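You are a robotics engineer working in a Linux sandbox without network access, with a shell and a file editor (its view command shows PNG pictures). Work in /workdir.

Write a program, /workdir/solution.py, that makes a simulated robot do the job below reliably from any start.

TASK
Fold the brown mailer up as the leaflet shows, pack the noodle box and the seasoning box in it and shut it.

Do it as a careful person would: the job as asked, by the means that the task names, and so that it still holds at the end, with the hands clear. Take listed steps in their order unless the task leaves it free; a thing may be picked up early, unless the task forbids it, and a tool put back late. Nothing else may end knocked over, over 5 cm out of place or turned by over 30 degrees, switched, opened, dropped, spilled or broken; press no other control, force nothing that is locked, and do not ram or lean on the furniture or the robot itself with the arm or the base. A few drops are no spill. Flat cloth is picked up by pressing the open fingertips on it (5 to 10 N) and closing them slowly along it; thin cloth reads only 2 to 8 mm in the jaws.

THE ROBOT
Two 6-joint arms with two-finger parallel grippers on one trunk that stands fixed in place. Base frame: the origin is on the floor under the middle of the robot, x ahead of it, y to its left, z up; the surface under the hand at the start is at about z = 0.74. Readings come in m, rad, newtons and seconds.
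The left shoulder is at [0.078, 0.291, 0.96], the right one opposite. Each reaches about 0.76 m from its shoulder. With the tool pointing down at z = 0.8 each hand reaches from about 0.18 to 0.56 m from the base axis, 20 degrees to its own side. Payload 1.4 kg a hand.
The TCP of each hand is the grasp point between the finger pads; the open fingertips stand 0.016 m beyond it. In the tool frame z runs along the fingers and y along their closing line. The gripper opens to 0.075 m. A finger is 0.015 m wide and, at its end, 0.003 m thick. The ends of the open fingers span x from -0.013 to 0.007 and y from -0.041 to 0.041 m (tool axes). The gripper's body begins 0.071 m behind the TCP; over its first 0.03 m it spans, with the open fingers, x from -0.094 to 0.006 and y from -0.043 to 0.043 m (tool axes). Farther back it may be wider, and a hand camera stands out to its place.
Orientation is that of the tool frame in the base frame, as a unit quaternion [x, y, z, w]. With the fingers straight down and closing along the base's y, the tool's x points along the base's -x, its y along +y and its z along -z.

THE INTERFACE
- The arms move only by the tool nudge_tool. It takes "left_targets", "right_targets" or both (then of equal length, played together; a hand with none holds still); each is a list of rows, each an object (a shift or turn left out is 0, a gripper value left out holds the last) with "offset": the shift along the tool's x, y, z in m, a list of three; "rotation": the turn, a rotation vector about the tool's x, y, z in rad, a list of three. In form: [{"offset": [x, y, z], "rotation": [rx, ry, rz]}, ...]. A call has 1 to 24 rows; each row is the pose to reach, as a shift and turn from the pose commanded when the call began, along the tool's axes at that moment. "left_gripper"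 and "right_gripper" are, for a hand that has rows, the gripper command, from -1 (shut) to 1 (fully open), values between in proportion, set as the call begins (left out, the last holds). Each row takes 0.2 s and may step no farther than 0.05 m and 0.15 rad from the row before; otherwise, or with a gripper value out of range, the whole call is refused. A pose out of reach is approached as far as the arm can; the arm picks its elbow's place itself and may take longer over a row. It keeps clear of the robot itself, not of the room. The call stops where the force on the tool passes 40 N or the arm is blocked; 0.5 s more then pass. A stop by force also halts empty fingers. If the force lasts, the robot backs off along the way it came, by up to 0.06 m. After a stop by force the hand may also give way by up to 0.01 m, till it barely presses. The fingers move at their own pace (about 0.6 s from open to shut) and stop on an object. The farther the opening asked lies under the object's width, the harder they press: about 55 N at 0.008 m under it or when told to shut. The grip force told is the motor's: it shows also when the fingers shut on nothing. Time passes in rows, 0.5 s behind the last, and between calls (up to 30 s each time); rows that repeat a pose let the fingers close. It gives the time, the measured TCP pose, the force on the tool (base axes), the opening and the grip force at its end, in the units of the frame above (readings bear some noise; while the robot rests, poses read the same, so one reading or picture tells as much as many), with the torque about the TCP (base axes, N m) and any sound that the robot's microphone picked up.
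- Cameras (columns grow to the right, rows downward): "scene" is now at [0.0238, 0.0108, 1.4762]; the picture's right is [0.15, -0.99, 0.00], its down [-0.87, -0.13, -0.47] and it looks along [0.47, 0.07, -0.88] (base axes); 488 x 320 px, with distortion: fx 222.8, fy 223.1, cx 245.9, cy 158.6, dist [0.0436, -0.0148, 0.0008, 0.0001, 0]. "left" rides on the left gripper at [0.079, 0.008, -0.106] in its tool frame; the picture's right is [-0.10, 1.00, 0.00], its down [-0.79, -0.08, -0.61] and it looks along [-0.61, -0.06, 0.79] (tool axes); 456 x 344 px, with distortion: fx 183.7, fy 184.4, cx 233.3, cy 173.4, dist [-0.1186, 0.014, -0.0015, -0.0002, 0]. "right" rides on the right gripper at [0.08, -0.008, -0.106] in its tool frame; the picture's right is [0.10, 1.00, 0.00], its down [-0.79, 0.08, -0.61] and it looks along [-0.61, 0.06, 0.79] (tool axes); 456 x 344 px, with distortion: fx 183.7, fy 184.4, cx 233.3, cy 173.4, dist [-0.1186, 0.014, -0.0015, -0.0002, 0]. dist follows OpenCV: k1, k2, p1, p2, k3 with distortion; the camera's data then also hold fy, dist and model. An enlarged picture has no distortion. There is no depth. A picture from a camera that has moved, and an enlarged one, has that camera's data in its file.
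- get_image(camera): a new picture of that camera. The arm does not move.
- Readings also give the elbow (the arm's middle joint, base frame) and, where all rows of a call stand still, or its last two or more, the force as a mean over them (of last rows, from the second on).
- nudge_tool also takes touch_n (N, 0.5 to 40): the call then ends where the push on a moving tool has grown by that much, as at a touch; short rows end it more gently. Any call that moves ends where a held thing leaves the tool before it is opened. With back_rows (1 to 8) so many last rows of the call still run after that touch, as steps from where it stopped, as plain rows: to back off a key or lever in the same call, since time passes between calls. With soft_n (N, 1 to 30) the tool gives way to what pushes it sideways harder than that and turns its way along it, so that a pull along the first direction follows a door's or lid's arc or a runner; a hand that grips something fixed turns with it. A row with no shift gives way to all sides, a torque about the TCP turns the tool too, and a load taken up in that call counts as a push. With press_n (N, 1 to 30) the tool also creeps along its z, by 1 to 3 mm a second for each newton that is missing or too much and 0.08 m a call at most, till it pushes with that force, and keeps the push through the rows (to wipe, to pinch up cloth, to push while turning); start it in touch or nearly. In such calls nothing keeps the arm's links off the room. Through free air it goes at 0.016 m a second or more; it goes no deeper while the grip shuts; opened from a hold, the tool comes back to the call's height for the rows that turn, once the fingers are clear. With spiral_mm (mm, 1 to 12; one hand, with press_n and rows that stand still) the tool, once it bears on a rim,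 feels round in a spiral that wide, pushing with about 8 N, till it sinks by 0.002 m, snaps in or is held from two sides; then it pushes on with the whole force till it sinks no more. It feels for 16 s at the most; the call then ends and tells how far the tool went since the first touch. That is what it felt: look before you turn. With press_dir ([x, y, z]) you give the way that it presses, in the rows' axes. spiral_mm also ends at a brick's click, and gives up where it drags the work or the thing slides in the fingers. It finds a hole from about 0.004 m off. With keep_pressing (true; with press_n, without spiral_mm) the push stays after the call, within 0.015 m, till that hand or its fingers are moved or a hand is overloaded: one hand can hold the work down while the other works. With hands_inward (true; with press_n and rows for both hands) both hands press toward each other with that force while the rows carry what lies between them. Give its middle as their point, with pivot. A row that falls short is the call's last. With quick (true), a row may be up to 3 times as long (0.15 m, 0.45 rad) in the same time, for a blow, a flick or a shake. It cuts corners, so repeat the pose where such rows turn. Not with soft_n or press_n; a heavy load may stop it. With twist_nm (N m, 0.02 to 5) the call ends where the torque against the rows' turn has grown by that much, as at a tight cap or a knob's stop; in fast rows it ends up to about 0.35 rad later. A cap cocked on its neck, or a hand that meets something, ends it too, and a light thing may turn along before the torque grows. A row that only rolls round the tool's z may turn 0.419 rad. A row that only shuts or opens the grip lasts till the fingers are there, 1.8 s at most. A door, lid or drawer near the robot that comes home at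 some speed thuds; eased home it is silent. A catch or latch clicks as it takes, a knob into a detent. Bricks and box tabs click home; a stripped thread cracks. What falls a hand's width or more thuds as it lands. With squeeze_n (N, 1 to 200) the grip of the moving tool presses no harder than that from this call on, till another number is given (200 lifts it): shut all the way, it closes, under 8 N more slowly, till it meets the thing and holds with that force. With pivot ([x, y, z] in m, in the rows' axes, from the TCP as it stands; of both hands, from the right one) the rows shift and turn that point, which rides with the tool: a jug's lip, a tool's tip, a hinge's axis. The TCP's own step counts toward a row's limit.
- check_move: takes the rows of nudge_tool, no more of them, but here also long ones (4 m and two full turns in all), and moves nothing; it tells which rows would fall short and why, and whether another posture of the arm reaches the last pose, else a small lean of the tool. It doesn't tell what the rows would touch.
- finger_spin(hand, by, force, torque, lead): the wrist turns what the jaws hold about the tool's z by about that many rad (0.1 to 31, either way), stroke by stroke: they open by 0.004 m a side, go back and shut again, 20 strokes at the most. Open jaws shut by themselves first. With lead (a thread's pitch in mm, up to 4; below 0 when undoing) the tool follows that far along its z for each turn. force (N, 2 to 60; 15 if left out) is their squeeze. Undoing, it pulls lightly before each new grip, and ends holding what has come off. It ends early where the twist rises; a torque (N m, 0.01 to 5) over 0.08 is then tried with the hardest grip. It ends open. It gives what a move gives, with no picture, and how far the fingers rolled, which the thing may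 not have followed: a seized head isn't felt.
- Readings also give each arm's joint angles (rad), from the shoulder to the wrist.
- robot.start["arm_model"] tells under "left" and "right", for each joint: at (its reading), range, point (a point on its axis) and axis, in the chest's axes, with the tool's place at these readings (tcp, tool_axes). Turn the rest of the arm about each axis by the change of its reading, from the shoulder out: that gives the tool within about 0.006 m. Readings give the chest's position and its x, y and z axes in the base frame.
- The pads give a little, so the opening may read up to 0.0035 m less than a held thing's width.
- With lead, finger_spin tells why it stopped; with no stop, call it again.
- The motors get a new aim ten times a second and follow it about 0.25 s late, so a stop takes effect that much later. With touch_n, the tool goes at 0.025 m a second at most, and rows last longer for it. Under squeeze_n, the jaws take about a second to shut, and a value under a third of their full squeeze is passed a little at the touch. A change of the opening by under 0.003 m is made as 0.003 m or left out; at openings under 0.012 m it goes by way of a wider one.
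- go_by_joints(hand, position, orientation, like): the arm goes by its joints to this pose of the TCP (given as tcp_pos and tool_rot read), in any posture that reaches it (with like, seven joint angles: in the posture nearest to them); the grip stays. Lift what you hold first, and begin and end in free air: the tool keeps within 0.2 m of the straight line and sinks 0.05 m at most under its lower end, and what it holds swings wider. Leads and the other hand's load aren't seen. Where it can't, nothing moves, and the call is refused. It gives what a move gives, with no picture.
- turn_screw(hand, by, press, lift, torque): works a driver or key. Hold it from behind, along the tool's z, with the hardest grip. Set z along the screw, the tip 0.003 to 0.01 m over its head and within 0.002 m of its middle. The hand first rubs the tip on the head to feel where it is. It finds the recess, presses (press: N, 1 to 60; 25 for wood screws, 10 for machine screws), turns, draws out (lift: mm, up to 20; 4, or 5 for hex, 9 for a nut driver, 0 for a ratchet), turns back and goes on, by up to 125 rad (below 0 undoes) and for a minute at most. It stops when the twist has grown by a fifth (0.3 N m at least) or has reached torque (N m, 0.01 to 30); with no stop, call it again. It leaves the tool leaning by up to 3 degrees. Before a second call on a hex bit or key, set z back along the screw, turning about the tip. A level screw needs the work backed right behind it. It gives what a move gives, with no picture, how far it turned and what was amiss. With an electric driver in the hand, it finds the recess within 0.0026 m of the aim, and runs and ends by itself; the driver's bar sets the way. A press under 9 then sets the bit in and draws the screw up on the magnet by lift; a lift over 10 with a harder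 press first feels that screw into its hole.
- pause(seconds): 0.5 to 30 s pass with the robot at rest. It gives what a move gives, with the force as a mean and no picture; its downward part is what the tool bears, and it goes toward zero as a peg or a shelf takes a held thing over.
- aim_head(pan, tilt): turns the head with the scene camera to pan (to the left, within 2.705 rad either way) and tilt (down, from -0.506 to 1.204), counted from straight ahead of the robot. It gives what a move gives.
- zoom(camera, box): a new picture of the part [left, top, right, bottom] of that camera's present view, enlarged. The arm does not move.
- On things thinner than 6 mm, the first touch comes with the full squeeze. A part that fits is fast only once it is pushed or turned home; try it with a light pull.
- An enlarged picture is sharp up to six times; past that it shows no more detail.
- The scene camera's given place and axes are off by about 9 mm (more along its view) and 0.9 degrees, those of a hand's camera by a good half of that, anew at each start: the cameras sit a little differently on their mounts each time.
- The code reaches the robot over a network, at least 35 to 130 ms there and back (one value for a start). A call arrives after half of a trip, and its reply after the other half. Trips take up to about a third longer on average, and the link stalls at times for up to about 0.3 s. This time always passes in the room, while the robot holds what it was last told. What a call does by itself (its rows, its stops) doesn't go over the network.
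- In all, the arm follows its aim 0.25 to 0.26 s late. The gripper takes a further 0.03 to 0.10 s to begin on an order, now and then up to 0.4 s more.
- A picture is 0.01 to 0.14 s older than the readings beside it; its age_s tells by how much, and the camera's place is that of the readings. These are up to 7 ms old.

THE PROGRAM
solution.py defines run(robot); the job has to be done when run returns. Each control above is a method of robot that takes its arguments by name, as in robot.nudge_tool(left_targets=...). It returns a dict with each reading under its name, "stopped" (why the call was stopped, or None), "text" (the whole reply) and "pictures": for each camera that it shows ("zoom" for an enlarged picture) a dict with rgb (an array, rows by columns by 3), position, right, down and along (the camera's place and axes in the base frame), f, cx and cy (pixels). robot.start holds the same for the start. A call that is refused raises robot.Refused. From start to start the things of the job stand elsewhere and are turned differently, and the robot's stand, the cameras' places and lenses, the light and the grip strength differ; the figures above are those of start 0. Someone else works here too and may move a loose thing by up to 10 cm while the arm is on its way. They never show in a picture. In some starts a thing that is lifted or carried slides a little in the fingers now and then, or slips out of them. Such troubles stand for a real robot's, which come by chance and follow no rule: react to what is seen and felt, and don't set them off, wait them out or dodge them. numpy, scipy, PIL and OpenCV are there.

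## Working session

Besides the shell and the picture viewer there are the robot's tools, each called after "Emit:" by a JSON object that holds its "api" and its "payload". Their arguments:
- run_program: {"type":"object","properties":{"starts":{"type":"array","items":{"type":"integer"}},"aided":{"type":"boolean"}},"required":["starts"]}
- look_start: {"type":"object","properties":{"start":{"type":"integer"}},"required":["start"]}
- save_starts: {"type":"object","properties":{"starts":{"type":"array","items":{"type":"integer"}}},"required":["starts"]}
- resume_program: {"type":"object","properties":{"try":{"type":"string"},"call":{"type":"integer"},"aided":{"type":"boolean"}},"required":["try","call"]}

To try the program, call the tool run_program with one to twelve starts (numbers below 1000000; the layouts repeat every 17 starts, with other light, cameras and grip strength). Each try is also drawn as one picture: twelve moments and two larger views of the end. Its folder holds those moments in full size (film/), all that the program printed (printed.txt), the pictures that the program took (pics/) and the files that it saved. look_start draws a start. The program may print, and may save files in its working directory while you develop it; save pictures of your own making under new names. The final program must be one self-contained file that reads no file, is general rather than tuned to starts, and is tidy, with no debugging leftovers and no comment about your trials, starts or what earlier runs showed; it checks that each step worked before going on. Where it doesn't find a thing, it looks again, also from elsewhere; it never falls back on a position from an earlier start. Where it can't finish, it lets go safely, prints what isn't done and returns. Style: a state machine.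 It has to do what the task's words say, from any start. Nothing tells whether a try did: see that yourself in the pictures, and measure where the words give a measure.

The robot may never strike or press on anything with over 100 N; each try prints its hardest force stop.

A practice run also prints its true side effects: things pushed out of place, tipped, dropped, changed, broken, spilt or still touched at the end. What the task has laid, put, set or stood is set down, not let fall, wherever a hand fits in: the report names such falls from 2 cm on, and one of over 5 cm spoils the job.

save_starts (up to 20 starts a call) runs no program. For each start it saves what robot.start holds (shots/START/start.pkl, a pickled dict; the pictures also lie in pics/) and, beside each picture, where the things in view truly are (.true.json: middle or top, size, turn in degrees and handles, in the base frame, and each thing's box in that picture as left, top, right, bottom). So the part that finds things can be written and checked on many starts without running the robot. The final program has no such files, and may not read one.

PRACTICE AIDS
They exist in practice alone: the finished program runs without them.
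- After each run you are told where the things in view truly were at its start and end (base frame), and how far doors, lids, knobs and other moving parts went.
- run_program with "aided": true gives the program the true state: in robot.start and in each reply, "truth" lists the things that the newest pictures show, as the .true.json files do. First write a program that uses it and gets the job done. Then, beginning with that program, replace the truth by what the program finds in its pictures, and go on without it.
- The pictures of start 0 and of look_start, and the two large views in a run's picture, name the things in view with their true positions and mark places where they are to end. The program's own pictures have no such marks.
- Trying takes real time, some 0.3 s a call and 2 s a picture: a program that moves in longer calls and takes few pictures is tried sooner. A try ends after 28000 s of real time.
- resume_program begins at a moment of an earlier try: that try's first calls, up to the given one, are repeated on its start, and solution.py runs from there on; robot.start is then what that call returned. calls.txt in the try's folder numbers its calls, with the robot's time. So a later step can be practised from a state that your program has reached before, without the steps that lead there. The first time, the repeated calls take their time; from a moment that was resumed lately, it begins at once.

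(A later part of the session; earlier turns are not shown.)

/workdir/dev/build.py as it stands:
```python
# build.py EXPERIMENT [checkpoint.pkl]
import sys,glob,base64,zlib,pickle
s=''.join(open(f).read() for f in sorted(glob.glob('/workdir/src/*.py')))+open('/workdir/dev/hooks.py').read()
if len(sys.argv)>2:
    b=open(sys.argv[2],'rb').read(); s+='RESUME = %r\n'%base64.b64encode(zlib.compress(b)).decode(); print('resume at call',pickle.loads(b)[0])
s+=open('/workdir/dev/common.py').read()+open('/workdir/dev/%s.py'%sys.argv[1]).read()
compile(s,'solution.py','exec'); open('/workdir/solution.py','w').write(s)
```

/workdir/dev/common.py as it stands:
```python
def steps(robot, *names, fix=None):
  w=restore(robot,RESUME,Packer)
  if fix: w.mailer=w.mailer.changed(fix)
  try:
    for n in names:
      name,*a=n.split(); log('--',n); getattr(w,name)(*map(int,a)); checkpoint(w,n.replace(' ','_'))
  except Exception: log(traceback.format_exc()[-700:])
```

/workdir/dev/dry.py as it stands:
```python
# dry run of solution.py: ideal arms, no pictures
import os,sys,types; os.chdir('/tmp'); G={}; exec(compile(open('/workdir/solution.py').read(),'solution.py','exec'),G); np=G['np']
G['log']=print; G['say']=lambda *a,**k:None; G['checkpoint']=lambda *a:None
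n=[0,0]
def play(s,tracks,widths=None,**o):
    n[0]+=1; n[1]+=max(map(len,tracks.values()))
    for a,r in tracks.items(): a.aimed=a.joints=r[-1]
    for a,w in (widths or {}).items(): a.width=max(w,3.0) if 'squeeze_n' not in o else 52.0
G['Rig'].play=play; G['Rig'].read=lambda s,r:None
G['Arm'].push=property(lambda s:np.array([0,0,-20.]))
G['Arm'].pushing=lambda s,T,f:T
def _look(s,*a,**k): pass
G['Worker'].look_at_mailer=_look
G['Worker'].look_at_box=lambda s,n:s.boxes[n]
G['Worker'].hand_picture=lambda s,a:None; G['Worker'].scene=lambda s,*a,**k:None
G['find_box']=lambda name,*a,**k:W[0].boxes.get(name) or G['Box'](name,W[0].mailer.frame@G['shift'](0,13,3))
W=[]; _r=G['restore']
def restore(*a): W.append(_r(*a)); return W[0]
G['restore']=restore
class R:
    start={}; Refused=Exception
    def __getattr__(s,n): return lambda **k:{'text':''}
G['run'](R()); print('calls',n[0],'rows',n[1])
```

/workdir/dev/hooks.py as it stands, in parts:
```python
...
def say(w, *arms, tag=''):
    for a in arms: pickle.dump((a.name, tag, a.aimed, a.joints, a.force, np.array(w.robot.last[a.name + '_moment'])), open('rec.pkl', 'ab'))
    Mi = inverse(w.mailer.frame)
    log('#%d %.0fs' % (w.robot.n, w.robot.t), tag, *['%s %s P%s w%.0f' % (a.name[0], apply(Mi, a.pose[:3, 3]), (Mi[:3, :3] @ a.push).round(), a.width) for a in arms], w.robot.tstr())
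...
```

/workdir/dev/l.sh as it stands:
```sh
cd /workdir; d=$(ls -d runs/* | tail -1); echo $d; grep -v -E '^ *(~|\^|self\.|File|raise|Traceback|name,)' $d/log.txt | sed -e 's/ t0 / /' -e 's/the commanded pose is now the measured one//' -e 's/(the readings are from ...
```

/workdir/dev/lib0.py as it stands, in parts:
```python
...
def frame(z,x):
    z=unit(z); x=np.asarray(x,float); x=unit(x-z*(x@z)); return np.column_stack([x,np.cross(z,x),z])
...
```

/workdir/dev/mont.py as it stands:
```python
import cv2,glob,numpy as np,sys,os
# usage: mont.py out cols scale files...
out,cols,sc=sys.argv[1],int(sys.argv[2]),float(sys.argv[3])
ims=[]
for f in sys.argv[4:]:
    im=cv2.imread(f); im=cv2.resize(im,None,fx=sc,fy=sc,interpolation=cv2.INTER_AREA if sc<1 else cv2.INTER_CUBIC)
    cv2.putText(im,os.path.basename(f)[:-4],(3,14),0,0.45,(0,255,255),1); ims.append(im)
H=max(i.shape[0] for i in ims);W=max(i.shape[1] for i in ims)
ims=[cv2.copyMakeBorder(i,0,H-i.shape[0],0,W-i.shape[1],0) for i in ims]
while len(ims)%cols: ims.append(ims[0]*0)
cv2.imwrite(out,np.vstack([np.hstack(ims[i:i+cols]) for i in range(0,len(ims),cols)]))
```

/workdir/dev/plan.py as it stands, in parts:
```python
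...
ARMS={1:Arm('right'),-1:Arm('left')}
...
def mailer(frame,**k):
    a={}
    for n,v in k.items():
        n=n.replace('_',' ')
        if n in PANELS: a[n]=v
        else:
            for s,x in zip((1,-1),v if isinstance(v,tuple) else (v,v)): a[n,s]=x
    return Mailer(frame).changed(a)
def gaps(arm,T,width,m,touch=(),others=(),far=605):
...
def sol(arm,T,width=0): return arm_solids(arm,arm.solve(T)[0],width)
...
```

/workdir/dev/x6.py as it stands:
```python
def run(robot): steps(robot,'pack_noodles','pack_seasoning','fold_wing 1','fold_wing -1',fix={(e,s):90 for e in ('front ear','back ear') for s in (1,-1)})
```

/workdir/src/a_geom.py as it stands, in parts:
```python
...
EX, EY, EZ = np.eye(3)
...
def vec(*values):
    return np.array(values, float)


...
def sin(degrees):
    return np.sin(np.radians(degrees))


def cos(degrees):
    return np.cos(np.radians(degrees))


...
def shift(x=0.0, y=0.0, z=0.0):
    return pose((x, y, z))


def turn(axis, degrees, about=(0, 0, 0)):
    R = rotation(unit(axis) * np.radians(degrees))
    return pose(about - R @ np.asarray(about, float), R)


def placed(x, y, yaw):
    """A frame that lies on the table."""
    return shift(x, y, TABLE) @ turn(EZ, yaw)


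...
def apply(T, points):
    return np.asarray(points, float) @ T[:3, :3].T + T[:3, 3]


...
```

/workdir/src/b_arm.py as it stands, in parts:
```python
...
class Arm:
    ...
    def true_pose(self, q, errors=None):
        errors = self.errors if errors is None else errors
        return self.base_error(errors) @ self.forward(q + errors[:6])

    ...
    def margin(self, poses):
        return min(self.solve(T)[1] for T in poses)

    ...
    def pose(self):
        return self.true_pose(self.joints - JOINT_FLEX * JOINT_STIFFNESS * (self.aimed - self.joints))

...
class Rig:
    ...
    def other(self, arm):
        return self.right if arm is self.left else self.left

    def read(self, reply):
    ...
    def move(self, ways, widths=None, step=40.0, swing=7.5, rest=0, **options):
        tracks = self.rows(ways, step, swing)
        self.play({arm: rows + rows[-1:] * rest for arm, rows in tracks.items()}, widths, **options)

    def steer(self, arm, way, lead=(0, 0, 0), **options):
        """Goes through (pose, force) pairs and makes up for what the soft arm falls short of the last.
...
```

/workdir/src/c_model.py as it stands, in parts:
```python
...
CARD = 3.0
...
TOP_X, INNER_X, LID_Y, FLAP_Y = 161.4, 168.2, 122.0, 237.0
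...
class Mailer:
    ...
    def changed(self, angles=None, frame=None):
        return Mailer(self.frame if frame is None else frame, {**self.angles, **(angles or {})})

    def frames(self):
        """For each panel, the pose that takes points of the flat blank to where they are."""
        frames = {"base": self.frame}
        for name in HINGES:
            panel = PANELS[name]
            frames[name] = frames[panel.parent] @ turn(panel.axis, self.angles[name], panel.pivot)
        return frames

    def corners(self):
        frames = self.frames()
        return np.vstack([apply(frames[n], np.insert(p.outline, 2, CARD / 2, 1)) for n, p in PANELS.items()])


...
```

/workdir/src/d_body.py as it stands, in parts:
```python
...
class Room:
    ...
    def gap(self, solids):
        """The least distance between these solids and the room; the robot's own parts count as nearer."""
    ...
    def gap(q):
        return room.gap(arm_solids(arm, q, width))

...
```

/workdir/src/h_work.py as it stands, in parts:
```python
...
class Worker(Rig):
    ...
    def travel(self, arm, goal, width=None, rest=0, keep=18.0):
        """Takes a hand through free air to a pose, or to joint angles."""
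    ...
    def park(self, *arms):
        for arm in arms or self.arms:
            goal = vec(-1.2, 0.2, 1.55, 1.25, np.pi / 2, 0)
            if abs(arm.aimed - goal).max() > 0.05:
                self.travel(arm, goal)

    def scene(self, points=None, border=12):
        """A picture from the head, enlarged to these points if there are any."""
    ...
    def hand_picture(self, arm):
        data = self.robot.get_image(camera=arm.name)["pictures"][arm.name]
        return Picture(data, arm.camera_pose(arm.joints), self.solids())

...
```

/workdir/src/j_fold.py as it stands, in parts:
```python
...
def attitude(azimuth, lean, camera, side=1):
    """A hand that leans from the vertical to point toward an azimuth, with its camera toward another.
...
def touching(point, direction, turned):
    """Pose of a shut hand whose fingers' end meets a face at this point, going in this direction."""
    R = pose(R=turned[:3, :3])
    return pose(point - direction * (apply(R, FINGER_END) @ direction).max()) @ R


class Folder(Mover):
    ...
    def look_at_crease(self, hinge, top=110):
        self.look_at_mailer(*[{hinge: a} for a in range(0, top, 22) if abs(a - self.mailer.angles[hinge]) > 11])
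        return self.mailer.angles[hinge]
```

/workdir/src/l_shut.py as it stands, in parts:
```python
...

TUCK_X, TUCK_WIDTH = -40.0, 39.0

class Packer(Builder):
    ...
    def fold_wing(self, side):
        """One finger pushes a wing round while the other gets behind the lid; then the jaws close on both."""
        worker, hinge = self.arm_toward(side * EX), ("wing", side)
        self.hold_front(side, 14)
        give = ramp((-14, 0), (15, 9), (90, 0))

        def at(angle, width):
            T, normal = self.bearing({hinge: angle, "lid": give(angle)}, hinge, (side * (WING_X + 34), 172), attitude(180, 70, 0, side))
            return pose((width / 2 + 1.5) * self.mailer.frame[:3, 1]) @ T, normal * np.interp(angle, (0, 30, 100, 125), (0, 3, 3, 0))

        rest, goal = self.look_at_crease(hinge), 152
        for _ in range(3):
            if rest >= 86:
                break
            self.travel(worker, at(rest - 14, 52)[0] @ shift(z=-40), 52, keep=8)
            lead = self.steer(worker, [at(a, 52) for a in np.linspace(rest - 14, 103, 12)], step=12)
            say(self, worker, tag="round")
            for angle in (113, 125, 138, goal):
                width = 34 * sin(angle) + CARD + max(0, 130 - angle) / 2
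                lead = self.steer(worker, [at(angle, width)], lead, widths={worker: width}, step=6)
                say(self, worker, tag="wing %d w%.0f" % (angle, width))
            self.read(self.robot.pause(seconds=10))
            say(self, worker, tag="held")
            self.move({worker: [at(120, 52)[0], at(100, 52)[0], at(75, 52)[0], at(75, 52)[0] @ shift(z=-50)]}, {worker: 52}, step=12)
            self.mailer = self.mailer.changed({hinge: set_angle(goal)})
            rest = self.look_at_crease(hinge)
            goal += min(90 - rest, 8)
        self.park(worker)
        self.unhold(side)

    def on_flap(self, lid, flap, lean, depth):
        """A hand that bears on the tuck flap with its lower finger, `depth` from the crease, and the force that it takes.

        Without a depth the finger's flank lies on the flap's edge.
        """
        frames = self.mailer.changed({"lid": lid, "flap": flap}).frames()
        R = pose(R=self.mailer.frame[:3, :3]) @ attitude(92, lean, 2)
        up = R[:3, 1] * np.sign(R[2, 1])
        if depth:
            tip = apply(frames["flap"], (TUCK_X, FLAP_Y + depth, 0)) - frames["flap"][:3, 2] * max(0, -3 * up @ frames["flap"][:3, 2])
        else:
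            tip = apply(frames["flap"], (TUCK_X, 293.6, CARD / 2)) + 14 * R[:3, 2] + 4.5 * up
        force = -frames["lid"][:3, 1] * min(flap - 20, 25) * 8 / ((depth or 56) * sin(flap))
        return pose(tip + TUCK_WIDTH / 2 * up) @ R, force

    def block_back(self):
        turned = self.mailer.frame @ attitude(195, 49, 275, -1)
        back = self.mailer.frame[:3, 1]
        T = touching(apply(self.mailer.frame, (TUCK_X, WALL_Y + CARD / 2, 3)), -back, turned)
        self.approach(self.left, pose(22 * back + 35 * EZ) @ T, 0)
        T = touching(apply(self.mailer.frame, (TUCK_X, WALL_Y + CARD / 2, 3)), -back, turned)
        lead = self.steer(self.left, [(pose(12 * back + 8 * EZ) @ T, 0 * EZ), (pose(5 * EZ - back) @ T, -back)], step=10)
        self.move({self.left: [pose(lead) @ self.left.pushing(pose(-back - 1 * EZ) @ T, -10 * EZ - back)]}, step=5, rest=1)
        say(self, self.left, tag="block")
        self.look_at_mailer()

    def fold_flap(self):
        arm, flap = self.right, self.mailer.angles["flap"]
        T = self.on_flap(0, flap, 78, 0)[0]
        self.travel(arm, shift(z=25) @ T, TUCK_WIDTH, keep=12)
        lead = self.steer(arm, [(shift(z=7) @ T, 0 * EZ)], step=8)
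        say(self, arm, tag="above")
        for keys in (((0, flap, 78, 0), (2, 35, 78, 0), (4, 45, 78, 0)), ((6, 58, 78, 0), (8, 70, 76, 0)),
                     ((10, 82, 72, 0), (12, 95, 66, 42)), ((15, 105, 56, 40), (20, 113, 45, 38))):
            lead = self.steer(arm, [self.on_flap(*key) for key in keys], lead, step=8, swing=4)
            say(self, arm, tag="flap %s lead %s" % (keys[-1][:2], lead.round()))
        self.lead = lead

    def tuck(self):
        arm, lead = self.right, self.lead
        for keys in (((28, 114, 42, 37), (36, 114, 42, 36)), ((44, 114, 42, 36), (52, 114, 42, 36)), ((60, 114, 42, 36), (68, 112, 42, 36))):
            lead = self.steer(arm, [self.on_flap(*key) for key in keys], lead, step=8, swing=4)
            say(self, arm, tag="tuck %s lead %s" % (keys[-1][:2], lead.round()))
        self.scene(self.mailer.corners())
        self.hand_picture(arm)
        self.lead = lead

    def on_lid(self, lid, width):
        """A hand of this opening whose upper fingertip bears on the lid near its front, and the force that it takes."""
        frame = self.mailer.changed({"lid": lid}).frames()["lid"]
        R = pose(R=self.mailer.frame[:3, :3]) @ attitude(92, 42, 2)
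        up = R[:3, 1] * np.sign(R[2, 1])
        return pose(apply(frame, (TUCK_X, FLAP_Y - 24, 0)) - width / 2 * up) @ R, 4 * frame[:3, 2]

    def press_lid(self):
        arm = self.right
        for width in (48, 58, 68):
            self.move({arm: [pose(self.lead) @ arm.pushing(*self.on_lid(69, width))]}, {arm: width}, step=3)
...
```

```bash
cd /workdir && sed -i 's/attitude(180, 70, 0, side))/attitude(180, 75, 0, side))/' src/l_shut.py && echo "def run(robot): steps(robot,'fold_wing 1','fold_wing -1','block_back','fold_flap','tuck')" > dev/x6.py; python3 dev/build.py x6 runs/052_start0/ck_pack_seasoning.pkl; python3 dev/dry.py
```

```text
resume at call 464
-- fold_wing 1
Traceback (most recent call last):
  File "solution.py", line 1961, in steps
    name,*a=n.split(); log('--',n); getattr(w,name)(*map(int,a)); checkpoint(w,n.replace(' ','_'))
                                    ~~~~~~~~~~~~~~~^^^^^^^^^^^^^
  File "solution.py", line 1801, in fold_wing
    self.travel(worker, at(rest - 14, 52)[0] @ shift(z=-40), 52, keep=8)
    ~~~~~~~~~~~^^^^^^^^^^^^^^^^^^^^^^^^^^^^^^^^^^^^^^^^^^^^^^^^^^^^^^^^^
  File "solution.py", line 1022, in travel
    raise Trouble("a pose lies out of the %s arm's reach" % arm.name)
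Trouble: a pose lies out of the right arm's reach

calls 4 rows 33
```

```bash
cd /workdir && cat > /tmp/p2.py <<'E'
exec(open('/workdir/dev/plan.py').read())
import itertools
s=1; arm=ARMS[s]; res=[]
for az,lean,cam in itertools.product((165,172,180),(45,55,62,70),(0,180)):
  worst=np.full(4,99.)
  for X0,yaw in ((370,-84),(400,-84),(385,-96)):
    M=placed(X0,0,yaw)
    for w,lid,W,b in ((-14,0,52,40),(103,0,52,0),(152,0,19,0)):
      m=mailer(M,front=90,back=90,flap=24,lid=lid,front_ear=90,back_ear=90,outer=90,top=90,inner=90,wing=(w,0)); F=m.frames()['wing',s]
      T=pose((W/2+1.5)*M[:3,1])@touching(apply(F,(121.3,172,0)),F[:3,2],M@attitude(az,lean,az+(180 if cam==0 else 0),s))@shift(z=-b)
      worst=np.minimum(worst,gaps(arm,T,W,m,touch=[('wing',s),'lid'],far=620)[:4])
  print(az,lean,cam,worst.round())
E
python3 /tmp/p2.py
```

```text
165 45 0 [43. -8. -9. 33.]
165 45 180 [-18.  13.  -2.  40.]
165 55 0 [35. -7. -8. 39.]
165 55 180 [-22.  25.  -2.  40.]
165 62 0 [28. -5. -7. 40.]
165 62 180 [-26.  27.  -1.  40.]
165 70 0 [20.  4. -5. 40.]
165 70 180 [-34.  18.  -1.  40.]
172 45 0 [32. -7. -6. 19.]
172 45 180 [-9. 13. -5. 27.]
172 55 0 [34. -5. -5. 22.]
172 55 180 [-12.  26.  -4.  29.]
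172 62 0 [26. -4. -5. 25.]
172 62 180 [-16.  28.  -3.  27.]
172 70 0 [18.  2. -4. 28.]
172 70 180 [-24.  20.  -3.  24.]
180 45 0 [19. -6. -2.  5.]
180 45 180 [ 3. 14. -1. -2.]
180 55 0 [18. -1. -1.  3.]
180 55 180 [ 1. 27. -1. -8.]
180 62 0 [15. -1. -1. -2.]
180 62 180 [ -2.  30.  -0. -13.]
180 70 0 [ 8.  1. -0. -8.]
180 70 180 [ -8.  23.   0. -17.]
```

```bash
cd /workdir && sed -i 's/(121.3,172,0)/(119.3,160,0)/; s/((165,172,180),(45,55,62,70),(0,180))/((170,175),(60,66,72),(0,))/' /tmp/p2.py && python3 /tmp/p2.py
```

```text
170 60 0 [29. -4. -5. 29.]
170 66 0 [23.  4. -4. 32.]
170 72 0 [16. 12. -4. 33.]
175 60 0 [28. -2. -2. 18.]
175 66 0 [22.  3. -2. 20.]
175 72 0 [16. 11. -2. 16.]
```

```bash
cd /workdir && sed -i 's/(side \* (WING_X + 34), 172), attitude(180, 75, 0, side))/(side * (WING_X + 32), 160), attitude(174, 69, 354, side))/; s/width = 34 \* sin(angle)/width = 32 * sin(angle)/' src/l_shut.py && python3 dev/build.py x6 runs/052_start0/ck_pack_seasoning.pkl; python3 dev/dry.py
```

```text
resume at call 464
-- fold_wing 1
-- fold_wing -1
-- block_back
-- fold_flap
-- tuck
calls 44 rows 393
```

Emit:
{"api": "resume_program", "payload": {"try": "052_start0", "call": 464, "aided": true}}

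```text
start 0: the program ran to its end; ended at 1199 s after 88 calls; force stops 0; side effects: none; picture: runs/053_start0/film.png
truly, at the start (base frame, m): brown mailer middle [0.408, -0.043, 0.741], turned -27.0 degrees; noodle box middle [0.5, 0.472, 0.751], turned 47.0 degrees; brown mailer inside top [0.41, -0.039, 0.743], turned -27.0 degrees; seasoning box middle [0.326, -0.277, 0.749], turned 115.0 degrees; brown mailer front wall middle [0.367, -0.123, 0.741], turned to 0.0 degrees (shut 90.0, open 0.0); brown mailer left front ear middle [0.26, -0.066, 0.741], turned to -0.0 degrees (shut 90.0, open 0.0); brown mailer left outer wall middle [0.293, 0.017, 0.741], turned to -0.0 degrees (shut 90.0, open 0.0); brown mailer left back ear middle [0.342, 0.092, 0.741], turned to 0.0 degrees (shut 90.0, open 0.0); brown mailer left lid wing middle [0.393, 0.168, 0.741], turned to 0.0 degrees (shut 90.0, open 0.0); brown mailer left wall top middle [0.262, 0.033, 0.741], turned to -0.0 degrees (shut 90.0, open 0.0); brown mailer left inner wall middle [0.231, 0.049, 0.741], turned to -0.0 degrees (shut 90.0, open 0.0); brown mailer right front ear middle [0.475, -0.178, 0.741], turned to -0.0 degrees (shut 90.0, open 0.0); brown mailer back wall middle [0.45, 0.038, 0.741], turned to -0.0 degrees (shut 90.0, open 0.0); brown mailer right outer wall middle [0.524, -0.103, 0.741], turned to -0.0 degrees (shut 90.0, open 0.0); brown mailer lid middle [0.491, 0.117, 0.741], turned to -0.0 degrees (shut 90.0, open 0.0); brown mailer right wall top middle [0.554, -0.119, 0.741], turned to 0.0 degrees (shut 90.0, open 0.0)
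truly, at the end (base frame, m): brown mailer middle [0.372, -0.011, 0.741], turned -81.0 degrees; noodle box middle [0.384, -0.013, 0.754], turned -81.0 degrees; brown mailer inside top [0.376, -0.01, 0.743], turned -81.0 degrees; seasoning box middle [0.384, -0.011, 0.774], turned -81.0 degrees; brown mailer back wall middle [0.43, -0.002, 0.773], turned to 91.2 degrees (shut 90.0, open 0.0); brown mailer front wall middle [0.314, -0.02, 0.773], turned to 90.2 degrees (shut 90.0, open 0.0); brown mailer left wall top middle [0.358, 0.083, 0.804], turned to 90.6 degrees (shut 90.0, open 0.0); brown mailer left inner wall middle [0.358, 0.08, 0.773], turned to 88.8 degrees (shut 90.0, open 0.0); brown mailer left outer wall middle [0.357, 0.087, 0.773], turned to 89.6 degrees (shut 90.0, open 0.0); brown mailer left lid wing middle [0.393, 0.079, 0.862], turned to 93.8 degrees (shut 90.0, open 0.0); brown mailer lid middle [0.429, -0.002, 0.862], turned to -0.4 degrees (shut 90.0, open 0.0); brown mailer tuck flap middle [0.403, -0.006, 0.931], turned to 64.7 degrees (shut 90.0, open 0.0); brown mailer right wall top middle [0.387, -0.105, 0.805], turned to 88.6 degrees (shut 90.0, open 0.0); brown mailer right inner wall middle [0.386, -0.101, 0.774], turned to 90.7 degrees (shut 90.0, open 0.0); brown mailer right lid wing middle [0.419, -0.091, 0.862], turned to 91.9 degrees (shut 90.0, open 0.0); leaflet middle [0.825, -0.026, 0.873], turned -100.0 degrees
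truly, parts that move: brown mailer front wall turns from 90 (shut) to 0 (open) degrees: 0 at the start, 0 to 90.2 on the way, 90.2 at the end; brown mailer left front ear turns from 90 (shut) to 0 (open) degrees: -0 at the start, -0 to -0 on the way, -0 at the end; brown mailer left outer wall turns from 90 (shut) to 0 (open) degrees: -0 at the start, -0 to 89.6 on the way, 89.6 at the end; brown mailer left back ear turns from 90 (shut) to 0 (open) degrees: 0 at the start, 0 to 0 on the way, 0 at the end; brown mailer left lid wing turns from 90 (shut) to 0 (open) degrees: 0 at the start, 0 to 157.5 on the way, 93.8 at the end; brown mailer left wall top turns from 90 (shut) to 0 (open) degrees: -0 at the start, -0 to 91 on the way, 90.6 at the end; brown mailer left inner wall turns from 90 (shut) to 0 (open) degrees: -0 at the start, -0 to 88.8 on the way, 88.8 at the end; brown mailer right front ear turns from 90 (shut) to 0 (open) degrees: -0 at the start, -0 to -0 on the way, -0 at the end
```

```bash
cd /workdir && sed -i 's/-e .s\/  \*\/ \/g./-e "${2:-s,zz,,}" &/' dev/l.sh && bash dev/l.sh 'Lt\|Rt' 's/[NS]\[[^]]*\] y[-0-9]* t[0-9]* *//g;s/\/[0-9]*\/[0-9\/]*//' | tail -70
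```

```text
runs/053_start0
-- fold_wing 1
 look#466 0.85 n222 off[3 1] -0.5
#468 1037s pinch l [-28.1 -59.9 37.7] P[-1 -0 3] w3 M[376, -11, 741] y-84.0 T=22
 look#470 0.88 n198 off[3 1] -0.4/89 Rw=0
#474 1052s round r [85 55.8 104.1] P[-0 0 -0] w52 M[377, -9, 742] y-83.0 Rw=96 T=22
#477 1055s wing 113 w41 r [79.2 50.3 103.2] P[-1 1 -1] w40 M[378, -9, 742] y-83.0 Rw=104 T=22
#478 1056s wing 125 w32 r [74.6 48 102 ] P[-1 0 -1] w32 M[378, -9, 742] y-83.0 Rw=112 T=22
#481 1060s wing 138 w24 r [68.1 49.9 102.2] P[-1 -3 1] w25 M[377, -9, 742] y-83.0 Rw=131 T=22
#484 1063s wing 152 w18 r [60.9 51.8 103 ] P[-1 -4 1] w18 M[377, -9, 742] y-83.0 Lid=4 Rw=154 T=22
#485 1073s held r [60.7 51.4 103.3] P[-0 -4 1] w18 M[377, -9, 742] y-83.0 t1 Lid=4 Rw=154 T=22
 look#487 0.87 n181 off[3 -2] -0.1/89 Rw=95
 look#493 0.80 n250 off[2 0] -0.3
== checkpoint fold_wing_1 call 493 t 1092 M[378, -10, 741] y-83.0 
-- fold_wing -1
 look#496 0.86 n216 off[2 1] -0.4
#498 1103s pinch r [22.8 -60.9 41.9] P[1 1 -1] w3 M[377, -10, 741] y-83.0 Rw=92 T=22
 look#500 0.89 n200 off[2 1] -0.4 Lw=1/1
#504 1116s round l [-84.2 51.7 102.6] P[1 1 3] w52 M[376, -10, 741] y-83.0 Lw=105 Rw=92 T=21
#507 1119s wing 113 w41 l [-80 47.6 102.3] P[2 1 2] w41 M[376, -10, 741] y-83.0 Lw=112 Rw=92 T=21
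#510 1123s wing 125 w32 l [-74.1 44.2 101.4] P[3 1 1] w33 M[376, -10, 741] y-83.0 Lw=121 Rw=92 T=21
#513 1126s wing 138 w24 l [-67.1 46.5 102.5] P[6 -0 -0] w25 M[376, -10, 741] y-83.0 Lw=141 Lid=2 Rw=92 T=21
#516 1129s wing 152 w18 l [-60.9 48.2 103.8] P[2 -1 2] w18 M[376, -10, 742] y-83.0 Lw=157 Lid=3 Rw=92 T=21
#517 1140s held l [-60.9 48.2 103.8] P[1 -2 3] w18 M[376, -10, 742] y-83.0 Lw=157 Lid=3 Rw=92 T=21
 look#519 0.85 n211 off[3 1] -0.3 Lw=96/94
 look#526 0.87 n276 off[3 1] -0.2
== checkpoint fold_wing_-1 call 526 t 1158 M[376, -10, 741] y-83.0 
-- block_back
 look#528 0.89 n247 off[3 2] -0.2
#532 1170s block l [-42.9 62.5 2.9] P[3 -0 -10] w0 M[372, -11, 741] y-81.0 Lw=94 Rw=92 T=21
 look#533 0.85 n229 off[3 2] -0.4
== checkpoint block_back call 533 t 1170 M[372, -11, 741] y-81.0 Lw=94 Rw=92 T=21
-- fold_flap
#536 1179s above r [-41.9 48.9 259 ] P[0 -2 3] w39 M[372, -11, 741] y-81.0 Lw=94 Rw=92 T=21
#537 1182s flap (4, 45) lead [0 0 0] r [-40.9 17.7 234.4] P[1 0 -5] w38 M[372, -11, 741] y-81.0 Lw=94 Lid=4 Rw=92 T=50
#539 1184s flap (8, 70) lead [0 -1 -3] r [-41 -1.3 206.2] P[0 3 -4] w38 M[372, -11, 741] y-81.0 Lw=94 Lid=8 Rw=92 T=74
#541 1187s flap (12, 95) lead [0 -2 -0] r [-40.9 -4.9 181.6] P[1 0 -4] w39 M[372, -11, 741] y-81.0 Lw=94 Lid=12 Rw=92 T=94
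#543 1190s flap (20, 113) lead [-2 -3 -2] r [-39.9 -1.3 157.7] P[1 -1 -3] w39 M[372, -11, 741] y-81.0 Lw=94 Rw=92 T=97
== checkpoint fold_flap call 543 t 1190 M[372, -11, 741] y-81.0 Lw=94 Rw=92 T=97
-- tuck
#546 1194s tuck (36, 114) lead [-4 -4 -4] r [-39.8 -17.6 135 ] P[1 -3 -1] w39 M[372, -11, 741] y-81.0 Lw=94 Lid=12 Rw=92 T=114
#548 1196s tuck (52, 114) lead [-3 -3 -3] r [-39.6 -32.5 109.5] P[-0 2 -1] w39 M[372, -11, 741] y-81.0 Lw=94 Rw=92 T=65
#550 1199s tuck (68, 112) lead [-4 -3 -5] r [-40.5 -37.3 80 ] P[-0 1 1] w39 M[372, -11, 741] y-81.0 Lw=94 Rw=92 T=65
== checkpoint tuck call 552 t 1199 M[372, -11, 741] y-81.0 Lw=94 Rw=92 T=65
```

```bash
cd /workdir && python3 - <<'E'
p='src/l_shut.py'; s=open(p).read()
old=s[s.index("    def on_flap"):s.index("    def block_back")]
new='''    def on_flap_edge(self, lid, flap):
        """A nearly level hand that lies with a finger's flank on the tuck flap's edge, and the force that it takes."""
        frames = self.mailer.changed({"lid": lid, "flap": flap}).frames()
        R = pose(R=self.mailer.frame[:3, :3]) @ attitude(92, 76, 2)
        up = R[:3, 1] * np.sign(R[2, 1])
        at = apply(frames["flap"], (TUCK_X, 293.6, CARD / 2)) + 14 * R[:3, 2] + (4.5 + max(0, lid + flap - 100) / 4) * up
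        return pose(at) @ R, -frames["lid"][:3, 1] * np.clip(flap - self.mailer.angles["flap"], 0, 25) / (7 * sin(flap))

    def astride_lid(self, lid, flap, lean, width=None):
        """An open hand with a fingertip on the tuck flap, the force that it takes and the opening that meets the lid."""
        frames = self.mailer.changed({"lid": lid, "flap": flap}).frames()
        R = pose(R=self.mailer.frame[:3, :3]) @ attitude(90, lean, 0)
        across = R[:3, 1] * np.sign(R[:3, 1] @ self.mailer.frame[:3, 1])
        tip, normal = apply(frames["flap"], (TUCK_X, FLAP_Y + 36, 0)), frames["lid"][:3, 2]
        force = frames["flap"][:3, 2] * 4 * np.clip((flap - self.mailer.angles["flap"]) / 45, 0, 1)
        if width is None:
            width = (apply(frames["lid"], (0, FLAP_Y, 0)) - tip) @ normal / (across @ normal)
            force = force + 3 * normal
        return pose(tip + width / 2 * across) @ R, force, width

'''
s=s.replace(old,new)
old=s[s.index("    def fold_flap"):s.index("    def on_lid")]
new='''    def fold_flap(self):
        """Presses on the tuck flap's edge, so that it folds while the lid stays up."""
        arm, lid, flap = self.right, self.mailer.angles["lid"], self.mailer.angles["flap"]
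        T = self.on_flap_edge(lid, flap)[0]
        self.travel(arm, shift(z=25) @ T, 0, keep=12)
        lead = self.steer(arm, [(shift(z=7) @ T, 0 * EZ)], step=8)
        for flaps in np.linspace(flap, 102, 9).reshape(3, 3):
            lead = self.steer(arm, [self.on_flap_edge(lid + (f - flap) / 10, f) for f in flaps], lead, step=8)
            say(self, arm, tag="flap %d lead %s" % (flaps[-1], lead.round()))
        self.read(self.robot.pause(seconds=5))
        self.move({arm: [self.on_flap_edge(lid + 4, f)[0] for f in (85, 70, 55, 40)] + [shift(z=30) @ T]}, step=12)
        self.mailer = self.mailer.changed({"flap": 58})
        self.park(arm)
        self.look_at_crease("flap")

    def tuck(self):
        arm, lid, flap = self.right, self.mailer.angles["lid"], self.mailer.angles["flap"]
        T = self.astride_lid(lid, flap, 8, 60)[0]
        self.travel(arm, shift(z=30) @ T, 60, keep=10)
        lead = self.steer(arm, [(shift(z=8) @ T, 0 * EZ)], step=8)
        lead = self.steer(arm, [self.astride_lid(lid + (f - flap) / 7, f, 6, 60)[:2] for f in np.linspace(flap, 106, 5)], lead, step=8)
        say(self, arm, tag="down lead %s" % lead.round())
        for keys in (((14, 110, 4),), ((22, 112, 9), (30, 113, 15)), ((40, 113, 23), (50, 113, 31)), ((59, 113, 38), (68, 112, 42))):
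            way = [self.astride_lid(*key) for key in keys]
            lead = self.steer(arm, [key[:2] for key in way], lead, widths={arm: way[-1][2]}, step=6, swing=4)
            say(self, arm, tag="tuck %s w%.0f lead %s" % (keys[-1][:2], way[-1][2], lead.round()))
        self.scene(self.mailer.corners())
        self.hand_picture(arm)
        self.lead = lead

'''
s=s.replace(old,new).replace("TUCK_X, TUCK_WIDTH = -40.0, 39.0","TUCK_X = -40.0").replace("attitude(92, 42, 2)","attitude(90, 42, 0)").replace("FLAP_Y - 24","FLAP_Y - 28")
s=s.replace('''    def on_lid''','''    def clear_right(self):
        self.move({self.right: [self.right.pose @ shift(z=-70)]})
        self.mailer = self.mailer.changed({"flap": 62})
        self.park(self.right)
        self.look_at_crease("flap")

    def on_lid''')
open(p,'w').write(s)
E
echo "def run(robot): steps(robot,'clear_right','tuck','press_lid')" > dev/x6.py; python3 dev/build.py x6 runs/053_start0/ck_tuck.pkl; cat >> dev/dry.py <<'E'
E
python3 - <<'E'
s=open('/workdir/dev/dry.py').read()
s=s.replace("    for a,w in (widths or {})","""    if len(sys.argv)>1:
        for a,r in tracks.items():
            o=s.other(a); R=G['Room']([],s.far_limit,G['arm_solids'](o,o.joints,o.width))
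            print('   ',a.name[0],'margin %.0f'%np.degrees(a.margin([a.true_pose(q) for q in r])),'gap %.0f'%min(R.gap([x for i,x in enumerate(G['arm_solids'](a,q,a.width)) if i not in (0,2)]) for q in r),end=';')
    for a,w in (widths or {})""")
open('/workdir/dev/dry.py','w').write(s)
E
python3 dev/dry.py v
```

```text
resume at call 552
-- clear_right
    r margin 53 gap 23;    r margin 16 gap 23;-- tuck
Traceback (most recent call last):
  File "solution.py", line 1981, in steps
    name,*a=n.split(); log('--',n); getattr(w,name)(*map(int,a)); checkpoint(w,n.replace(' ','_'))
                                    ~~~~~~~~~~~~~~~^^^^^^^^^^^^^
  File "solution.py", line 1866, in tuck
    self.travel(arm, shift(z=30) @ T, 60, keep=10)
    ~~~~~~~~~~~^^^^^^^^^^^^^^^^^^^^^^^^^^^^^^^^^^^
  File "solution.py", line 1022, in travel
    raise Trouble("a pose lies out of the %s arm's reach" % arm.name)
Trouble: a pose lies out of the right arm's reach

calls 2 rows 29
```

```bash
cd /workdir && cat > /tmp/p5.py <<'E'
exec(open('/workdir/dev/plan.py').read())
def mk(M,lid,flap): return mailer(M,front=90,back=90,flap=flap,lid=lid,front_ear=90,back_ear=90,outer=90,top=90,inner=90,wing=90)
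arm=ARMS[1]
for X0,yaw in ((372,-81),(400,-95)):
  M=placed(X0,0,yaw); A=touching(apply(M,(-40,60.5,3)),-M[:3,1],M@attitude(195,49,275,-1)); O=sol(ARMS[-1],A)
  print('==',X0,yaw)
  for lid,flap,lean,W,up in ((0,60,8,60,30),(8,106,6,60,0),(14,110,4,42,0),(30,113,15,40,0),(50,113,31,40,0),(68,112,42,40,0)):
    m=mk(M,lid,flap); F=m.frames(); o=''
    for g in (0,15,30,45):
      R=pose(R=M[:3,:3])@turn(EX,lean)@attitude(180,g,0); ac=R[:3,1]*np.sign(R[:3,1]@M[:3,1])
      T=pose(apply(F['flap'],(-40,273,0))+W/2*ac+up*EZ)@R
      o+='  %d:%s'%(g,gaps(arm,T,W,m,touch=['flap','lid'],others=[O],far=620).round()[[0,1,3,4]])
    print(lid,flap,o)
E
python3 /tmp/p5.py
```

```text
== 372 -81
0 60   0:[-20.  47.  40.  40.]  15:[-5. 64. 40. 40.]  30:[20. 68. 40. 40.]  45:[40. 54. 40. 40.]
8 106   0:[-7. 26. 41.  5.]  15:[22. 34. 40. 34.]  30:[39. 39. 40. 40.]  45:[51. 13. 41. 40.]
14 110   0:[ 3. 21. 41. -3.]  15:[25. 30. 40. 33.]  30:[41. 33. 40. 40.]  45:[51.  7. 44. 40.]
30 113   0:[30. 18. 40. 20.]  15:[47. 28. 41. 40.]  30:[62. 29. 41. 40.]  45:[57.  4. 42. 40.]
50 113   0:[56. 16. 41. 40.]  15:[61. 27. 44. 40.]  30:[48. 27. 52. 42.]  45:[39.  2. 43. 56.]
68 112   0:[53. 10. 45. 40.]  15:[48.  9. 41. 40.]  30:[36.  9. 40. 44.]  45:[28.  0. 42. 55.]
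== 400 -95
0 60   0:[-35.  43.  40.  40.]  15:[-10.  65.  43.  40.]  30:[16. 68. 42. 40.]  45:[42. 54. 43. 40.]
8 106   0:[-16.  34.  40.  20.]  15:[10. 34. 40. 33.]  30:[37. 39. 43. 40.]  45:[58. 13. 42. 40.]
14 110   0:[-11.  26.  42.  15.]  15:[16. 30. 40. 31.]  30:[43. 33. 40. 40.]  45:[57.  7. 43. 40.]
30 113   0:[15. 18. 41. -9.]  15:[42. 28. 41. 34.]  30:[63. 29. 42. 40.]  45:[63.  4. 41. 40.]
50 113   0:[ 43.  16.  48. -11.]  15:[67. 27. 40. 32.]  30:[58. 27. 45. 40.]  45:[45.  2. 46. 40.]
68 112   0:[49. 10. 40.  1.]  15:[58.  9. 54. 40.]  30:[47.  9. 40. 40.]  45:[36.  0. 41. 55.]
```

```bash
cd /workdir && python3 - <<'E'
p='src/l_shut.py'; s=open(p).read()
old=s[s.index("    def astride_lid"):s.index("    def block_back")]
new='''    def over_lid(self, lean):
        """A hand that closes across the lid's front edge, with its fingers' lowest corners at 0, and the way it opens."""
        aslant = np.interp(lean, (10, 40), (30, 15))
        T = pose(R=self.mailer.frame[:3, :3]) @ turn(EX, lean) @ shift(z=6 * sin(aslant)) @ attitude(180, aslant, 0)
        return T, self.mailer.frame[:3, :3] @ vec(0, cos(lean), sin(lean))

    def astride_lid(self, lid, flap, lean, width=None):
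        """An open hand with a fingertip on the tuck flap, the force that it takes and the opening that meets the lid."""
        frames = self.mailer.changed({"lid": lid, "flap": flap}).frames()
        T, across = self.over_lid(lean)
        tip, normal = apply(frames["flap"], (TUCK_X, FLAP_Y + 36, 0)), frames["lid"][:3, 2]
        force = frames["flap"][:3, 2] * 4 * np.clip((flap - self.mailer.angles["flap"]) / 45, 0, 1)
        if width is None:
            width = (apply(frames["lid"], (0, FLAP_Y, 0)) - tip) @ normal / (across @ normal)
            force = force + 3 * normal
        return pose(tip + width / 2 * across) @ T, force, width

'''
s=s.replace(old,new)
s=s.replace('''        R = pose(R=self.mailer.frame[:3, :3]) @ attitude(90, 42, 0)
        up = R[:3, 1] * np.sign(R[2, 1])
        return pose(apply(frame, (TUCK_X, FLAP_Y - 28, 0)) - width / 2 * up) @ R, 4''','''        T, across = self.over_lid(42)
        return pose(apply(frame, (TUCK_X, FLAP_Y - 28, 0)) - width / 2 * across) @ T, 4''')
open(p,'w').write(s)
E
python3 dev/build.py x6 runs/053_start0/ck_tuck.pkl; python3 dev/dry.py v
```

```text
resume at call 552
-- clear_right
    r margin 53 gap 23;    r margin 16 gap 23;-- tuck
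    r margin 17 gap 35;f.travel(arm, shift(z=30) @ T, 60, keep=10)
    ~~~~~~~~~~~^^^^^^^^^^^^^^^^^^^^^^^^^^^^^^^^^^^
  File "solution.py", line 1027, in travel
    self.sweep(arm, way, width, rest)
    ~~~~~~~~~~^^^^^^^^^^^^^^^^^^^^^^^
  File "solution.py", line 350, in sweep
    self.play({arm: rows + rows[-1:] * rest}, None if width is None else {arm: width})
    ~~~~~~~~~^^^^^^^^^^^^^^^^^^^^^^^^^^^^^^^^^^^^^^^^^^^^^^^^^^^^^^^^^^^^^^^^^^^^^^^^^
  File "/workdir/dev/dry.py", line 12, in play
    for a,w in (widths or {}).items(): a.width=max(w,3.0) if 'squeeze_n' not in o else 52.0
                                                             ^^^^^^^^^^^^^^^^^^^^
TypeError: argument of type 'Arm' is not iterable

calls 3 rows 52
```

```bash
cd /workdir && sed -i "s/o=s.other(a); R=G\['Room'\](\[\],s.far_limit,G\['arm_solids'\](o,o.joints,o.width))/b=s.other(a); R=G['Room']([],s.far_limit,G['arm_solids'](b,b.joints,b.width))/" dev/dry.py; python3 dev/dry.py v | sed 's/    r margin / /g; s/ gap /\//g'
```

```text
-- clear_right
 53/23; 16/23;-- tuck
 17/35; 26/35; 28/35; 38/35; 44/35; 54/35; 46/35;-- press_lid
 45/35; 45/31; 44/27; 43/24; 42/19; 42/19; 41/7;    l margin 37/2;    l margin 37/36;    l margin 16/40; 16/33;calls 20 rows 173
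```

Emit:
{"api": "resume_program", "payload": {"try": "053_start0", "call": 552, "aided": true}}

```text
start 0: the program ran to its end; ended at 1295 s after 40 calls; force stops 0; side effects: none; picture: runs/054_start0/film.png
truly, at the start (base frame, m): brown mailer middle [0.408, -0.043, 0.741], turned -27.0 degrees; noodle box middle [0.5, 0.472, 0.751], turned 47.0 degrees; brown mailer inside top [0.41, -0.039, 0.743], turned -27.0 degrees; seasoning box middle [0.326, -0.277, 0.749], turned 115.0 degrees; brown mailer front wall middle [0.367, -0.123, 0.741], turned to 0.0 degrees (shut 90.0, open 0.0); brown mailer left front ear middle [0.26, -0.066, 0.741], turned to -0.0 degrees (shut 90.0, open 0.0); brown mailer left outer wall middle [0.293, 0.017, 0.741], turned to -0.0 degrees (shut 90.0, open 0.0); brown mailer left back ear middle [0.342, 0.092, 0.741], turned to 0.0 degrees (shut 90.0, open 0.0); brown mailer left lid wing middle [0.393, 0.168, 0.741], turned to 0.0 degrees (shut 90.0, open 0.0); brown mailer left wall top middle [0.262, 0.033, 0.741], turned to -0.0 degrees (shut 90.0, open 0.0); brown mailer left inner wall middle [0.231, 0.049, 0.741], turned to -0.0 degrees (shut 90.0, open 0.0); brown mailer right front ear middle [0.475, -0.178, 0.741], turned to -0.0 degrees (shut 90.0, open 0.0); brown mailer back wall middle [0.45, 0.038, 0.741], turned to -0.0 degrees (shut 90.0, open 0.0); brown mailer right outer wall middle [0.524, -0.103, 0.741], turned to -0.0 degrees (shut 90.0, open 0.0); brown mailer lid middle [0.491, 0.117, 0.741], turned to -0.0 degrees (shut 90.0, open 0.0); brown mailer right wall top middle [0.554, -0.119, 0.741], turned to 0.0 degrees (shut 90.0, open 0.0)
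truly, at the end (base frame, m): brown mailer middle [0.471, -0.413, 0.741], turned -123.0 degrees; noodle box middle [0.477, -0.418, 0.754], turned -122.0 degrees; brown mailer inside top [0.474, -0.415, 0.743], turned -123.0 degrees; seasoning box middle [0.48, -0.418, 0.774], turned -121.0 degrees; brown mailer right lid wing middle [0.429, -0.489, 0.837], turned to 91.5 degrees (shut 90.0, open 0.0); brown mailer right wall top middle [0.419, -0.493, 0.805], turned to 88.2 degrees (shut 90.0, open 0.0); brown mailer right outer wall middle [0.417, -0.496, 0.773], turned to 89.6 degrees (shut 90.0, open 0.0); brown mailer right inner wall middle [0.421, -0.49, 0.774], turned to 91.2 degrees (shut 90.0, open 0.0); brown mailer tuck flap middle [0.44, -0.393, 0.896], turned to 53.0 degrees (shut 90.0, open 0.0); brown mailer lid middle [0.492, -0.427, 0.85], turned to 38.0 degrees (shut 90.0, open 0.0); brown mailer front wall middle [0.422, -0.381, 0.773], turned to 90.6 degrees (shut 90.0, open 0.0); brown mailer back wall middle [0.521, -0.446, 0.773], turned to 89.2 degrees (shut 90.0, open 0.0)
truly, parts that move: brown mailer front wall turns from 90 (shut) to 0 (open) degrees: 0 at the start, 0 to 90.8 on the way, 90.6 at the end; brown mailer left front ear turns from 90 (shut) to 0 (open) degrees: -0 at the start, -0 to -0 on the way, -0 at the end; brown mailer left outer wall turns from 90 (shut) to 0 (open) degrees: -0 at the start, -0 to 89.6 on the way, 89.6 at the end; brown mailer left back ear turns from 90 (shut) to 0 (open) degrees: 0 at the start, 0 to 0 on the way, 0 at the end; brown mailer left lid wing turns from 90 (shut) to 0 (open) degrees: 0 at the start, 0 to 157.5 on the way, 93.7 at the end; brown mailer left wall top turns from 90 (shut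) to 0 (open) degrees: -0 at the start, -0 to 90.9 on the way, 90 at the end; brown mailer left inner wall turns from 90 (shut) to 0 (open) degrees: -0 at the start, -0 to 89.3 on the way, 89.3 at the end; brown mailer right front ear turns from 90 (shut) to 0 (open) degrees: -0 at the start, -0 to -0 on the way, -0 at the end
```

```bash
cd /workdir && sed -i 's/-e "${2:-s,zz,,}"/-e "s,[NS]\\\\[[^]]*\\\\] y[-0-9]* t[0-9]* *,,g" -e "${2:-s,zz,,}"/' dev/l.sh; bash dev/l.sh 'zz' | tail -70
```

```text
runs/054_start0
-- clear_right
 look#556 0.88 n249 off[3 1] -0.4 T=65/65 Rt=84/89 Lt=87/91
== checkpoint clear_right call 556 t 1207 M[372, -11, 741] y-81.0 Lw=94 Rw=92 T=65
-- tuck
#562 1220s down lead [2 1 -0] r [-38.9 37.8 171.5] P[-1 3 -6] w60 M[372, -11, 741] y-81.0 Lw=94 Lid=6 Rw=92 T=101
#565 1225s tuck (14, 110) w37 lead [-2 -1 3] r [-40.3 12.8 157.1] P[1 -2 -1] w38 M[372, -11, 742] y-81.0 Lw=94 Lid=15 Rw=92 T=109
#568 1229s tuck (30, 113) w37 lead [5 4 3] r [-38.9 -10.1 141 ] P[-1 3 -6] w37 M[366, -11, 741] y-80.0 Lw=94 Lid=28 Rw=92 T=112
#569 1231s tuck (50, 113) w38 lead [5 4 3] r [-39.3 -28.6 111.8] P[1 -0 4] w37 M[369, -10, 741] y-81.0 Lw=94 Lid=49 Rw=92 T=114
#572 1235s tuck (68, 112) w40 lead [1 2 1] r [-41.8 -36.7 81.9] P[0 2 -1] w40 M[373, -9, 741] y-82.0 Lw=94 Lid=68 Rw=92 T=106
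== checkpoint tuck call 574 t 1235 M[373, -9, 741] y-82.0 Lw=94 Lid=68 Rw=92 T=106
-- press_lid
#577 1240s opened r [-43.4 -37.8 90.1] P[-2 2 -15] w67 M[373, -9, 743] y-82.0 t2 F=87 Lw=94 Lid=65 Rw=92 T=102
#580 1243s lid 78 r [-45.3 -43.1 81.9] P[1 -4 -19] w69 M[370, -10, 742] y-82.0 t1 F=86 Lw=94 Lid=61 Rw=92 T=98
#581 1245s lid 89 r [-44.4 -41.9 62.3] P[-1 3 -16] w71 M[374, -9, 741] y-81.0 Lw=94 Lid=74 Rw=92 T=77
#583 1266s pressed r [-43.8 -44 57.4] P[-1 3 -23] w72 M[374, -9, 741] y-81.0 Lw=94 Lid=77 Rw=92 T=72
 !! #584 stopped in row 11 (right hand): the held thing left the tool; 
#585 1271s off r [-36.1 -80.9 110.7] P[2 -4 3] w68 M[358, -12, 741] y-79.0 Lw=94 Lid=49 Rw=92 T=65
#587 1274s let go l [-70.1 81.5 40.2] P[-3 -1 4] w0 M[358, -12, 741] y-79.0 Lw=94 Lid=49 Rw=92 T=65
 look#591 0.00 n0 off[-96 403] 41.6 B=92/89 Lid=66/38 T=92/53 Rt=84/88 Lt=87/90
<run_path>.Trouble: the mailer is not to be seen
```

```bash
cd /workdir && ls runs/054_start0/pics runs/054_start0/film | tr '\n' ' '; python3 dev/mont.py /tmp/m1.png 3 1 $(ls runs/054_start0/pics/*57[34]*.png) $(ls runs/054_start0/film/* | tail -7 | head -4)
```

```text
runs/054_start0/film: 00_1027s.png 01_1082s.png 02_1082s.png 03_1140s.png 04_1140s.png 05_1200s.png 06_1200s.png 07_1266s.png 08_1266s.png 09_1295s.png 10_1295s.png 11_1295s.png  runs/054_start0/pics: 625_right.json 625_right.png 630_zoom.json 630_zoom.png 647_zoom.json 647_zoom.png 648_right.json 648_right.png 666_zoom.json 666_zoom.png 667_scene.json 667_scene.png ls: cannot access 'runs/054_start0/pics/*57[34]*.png': No such file or directory
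```

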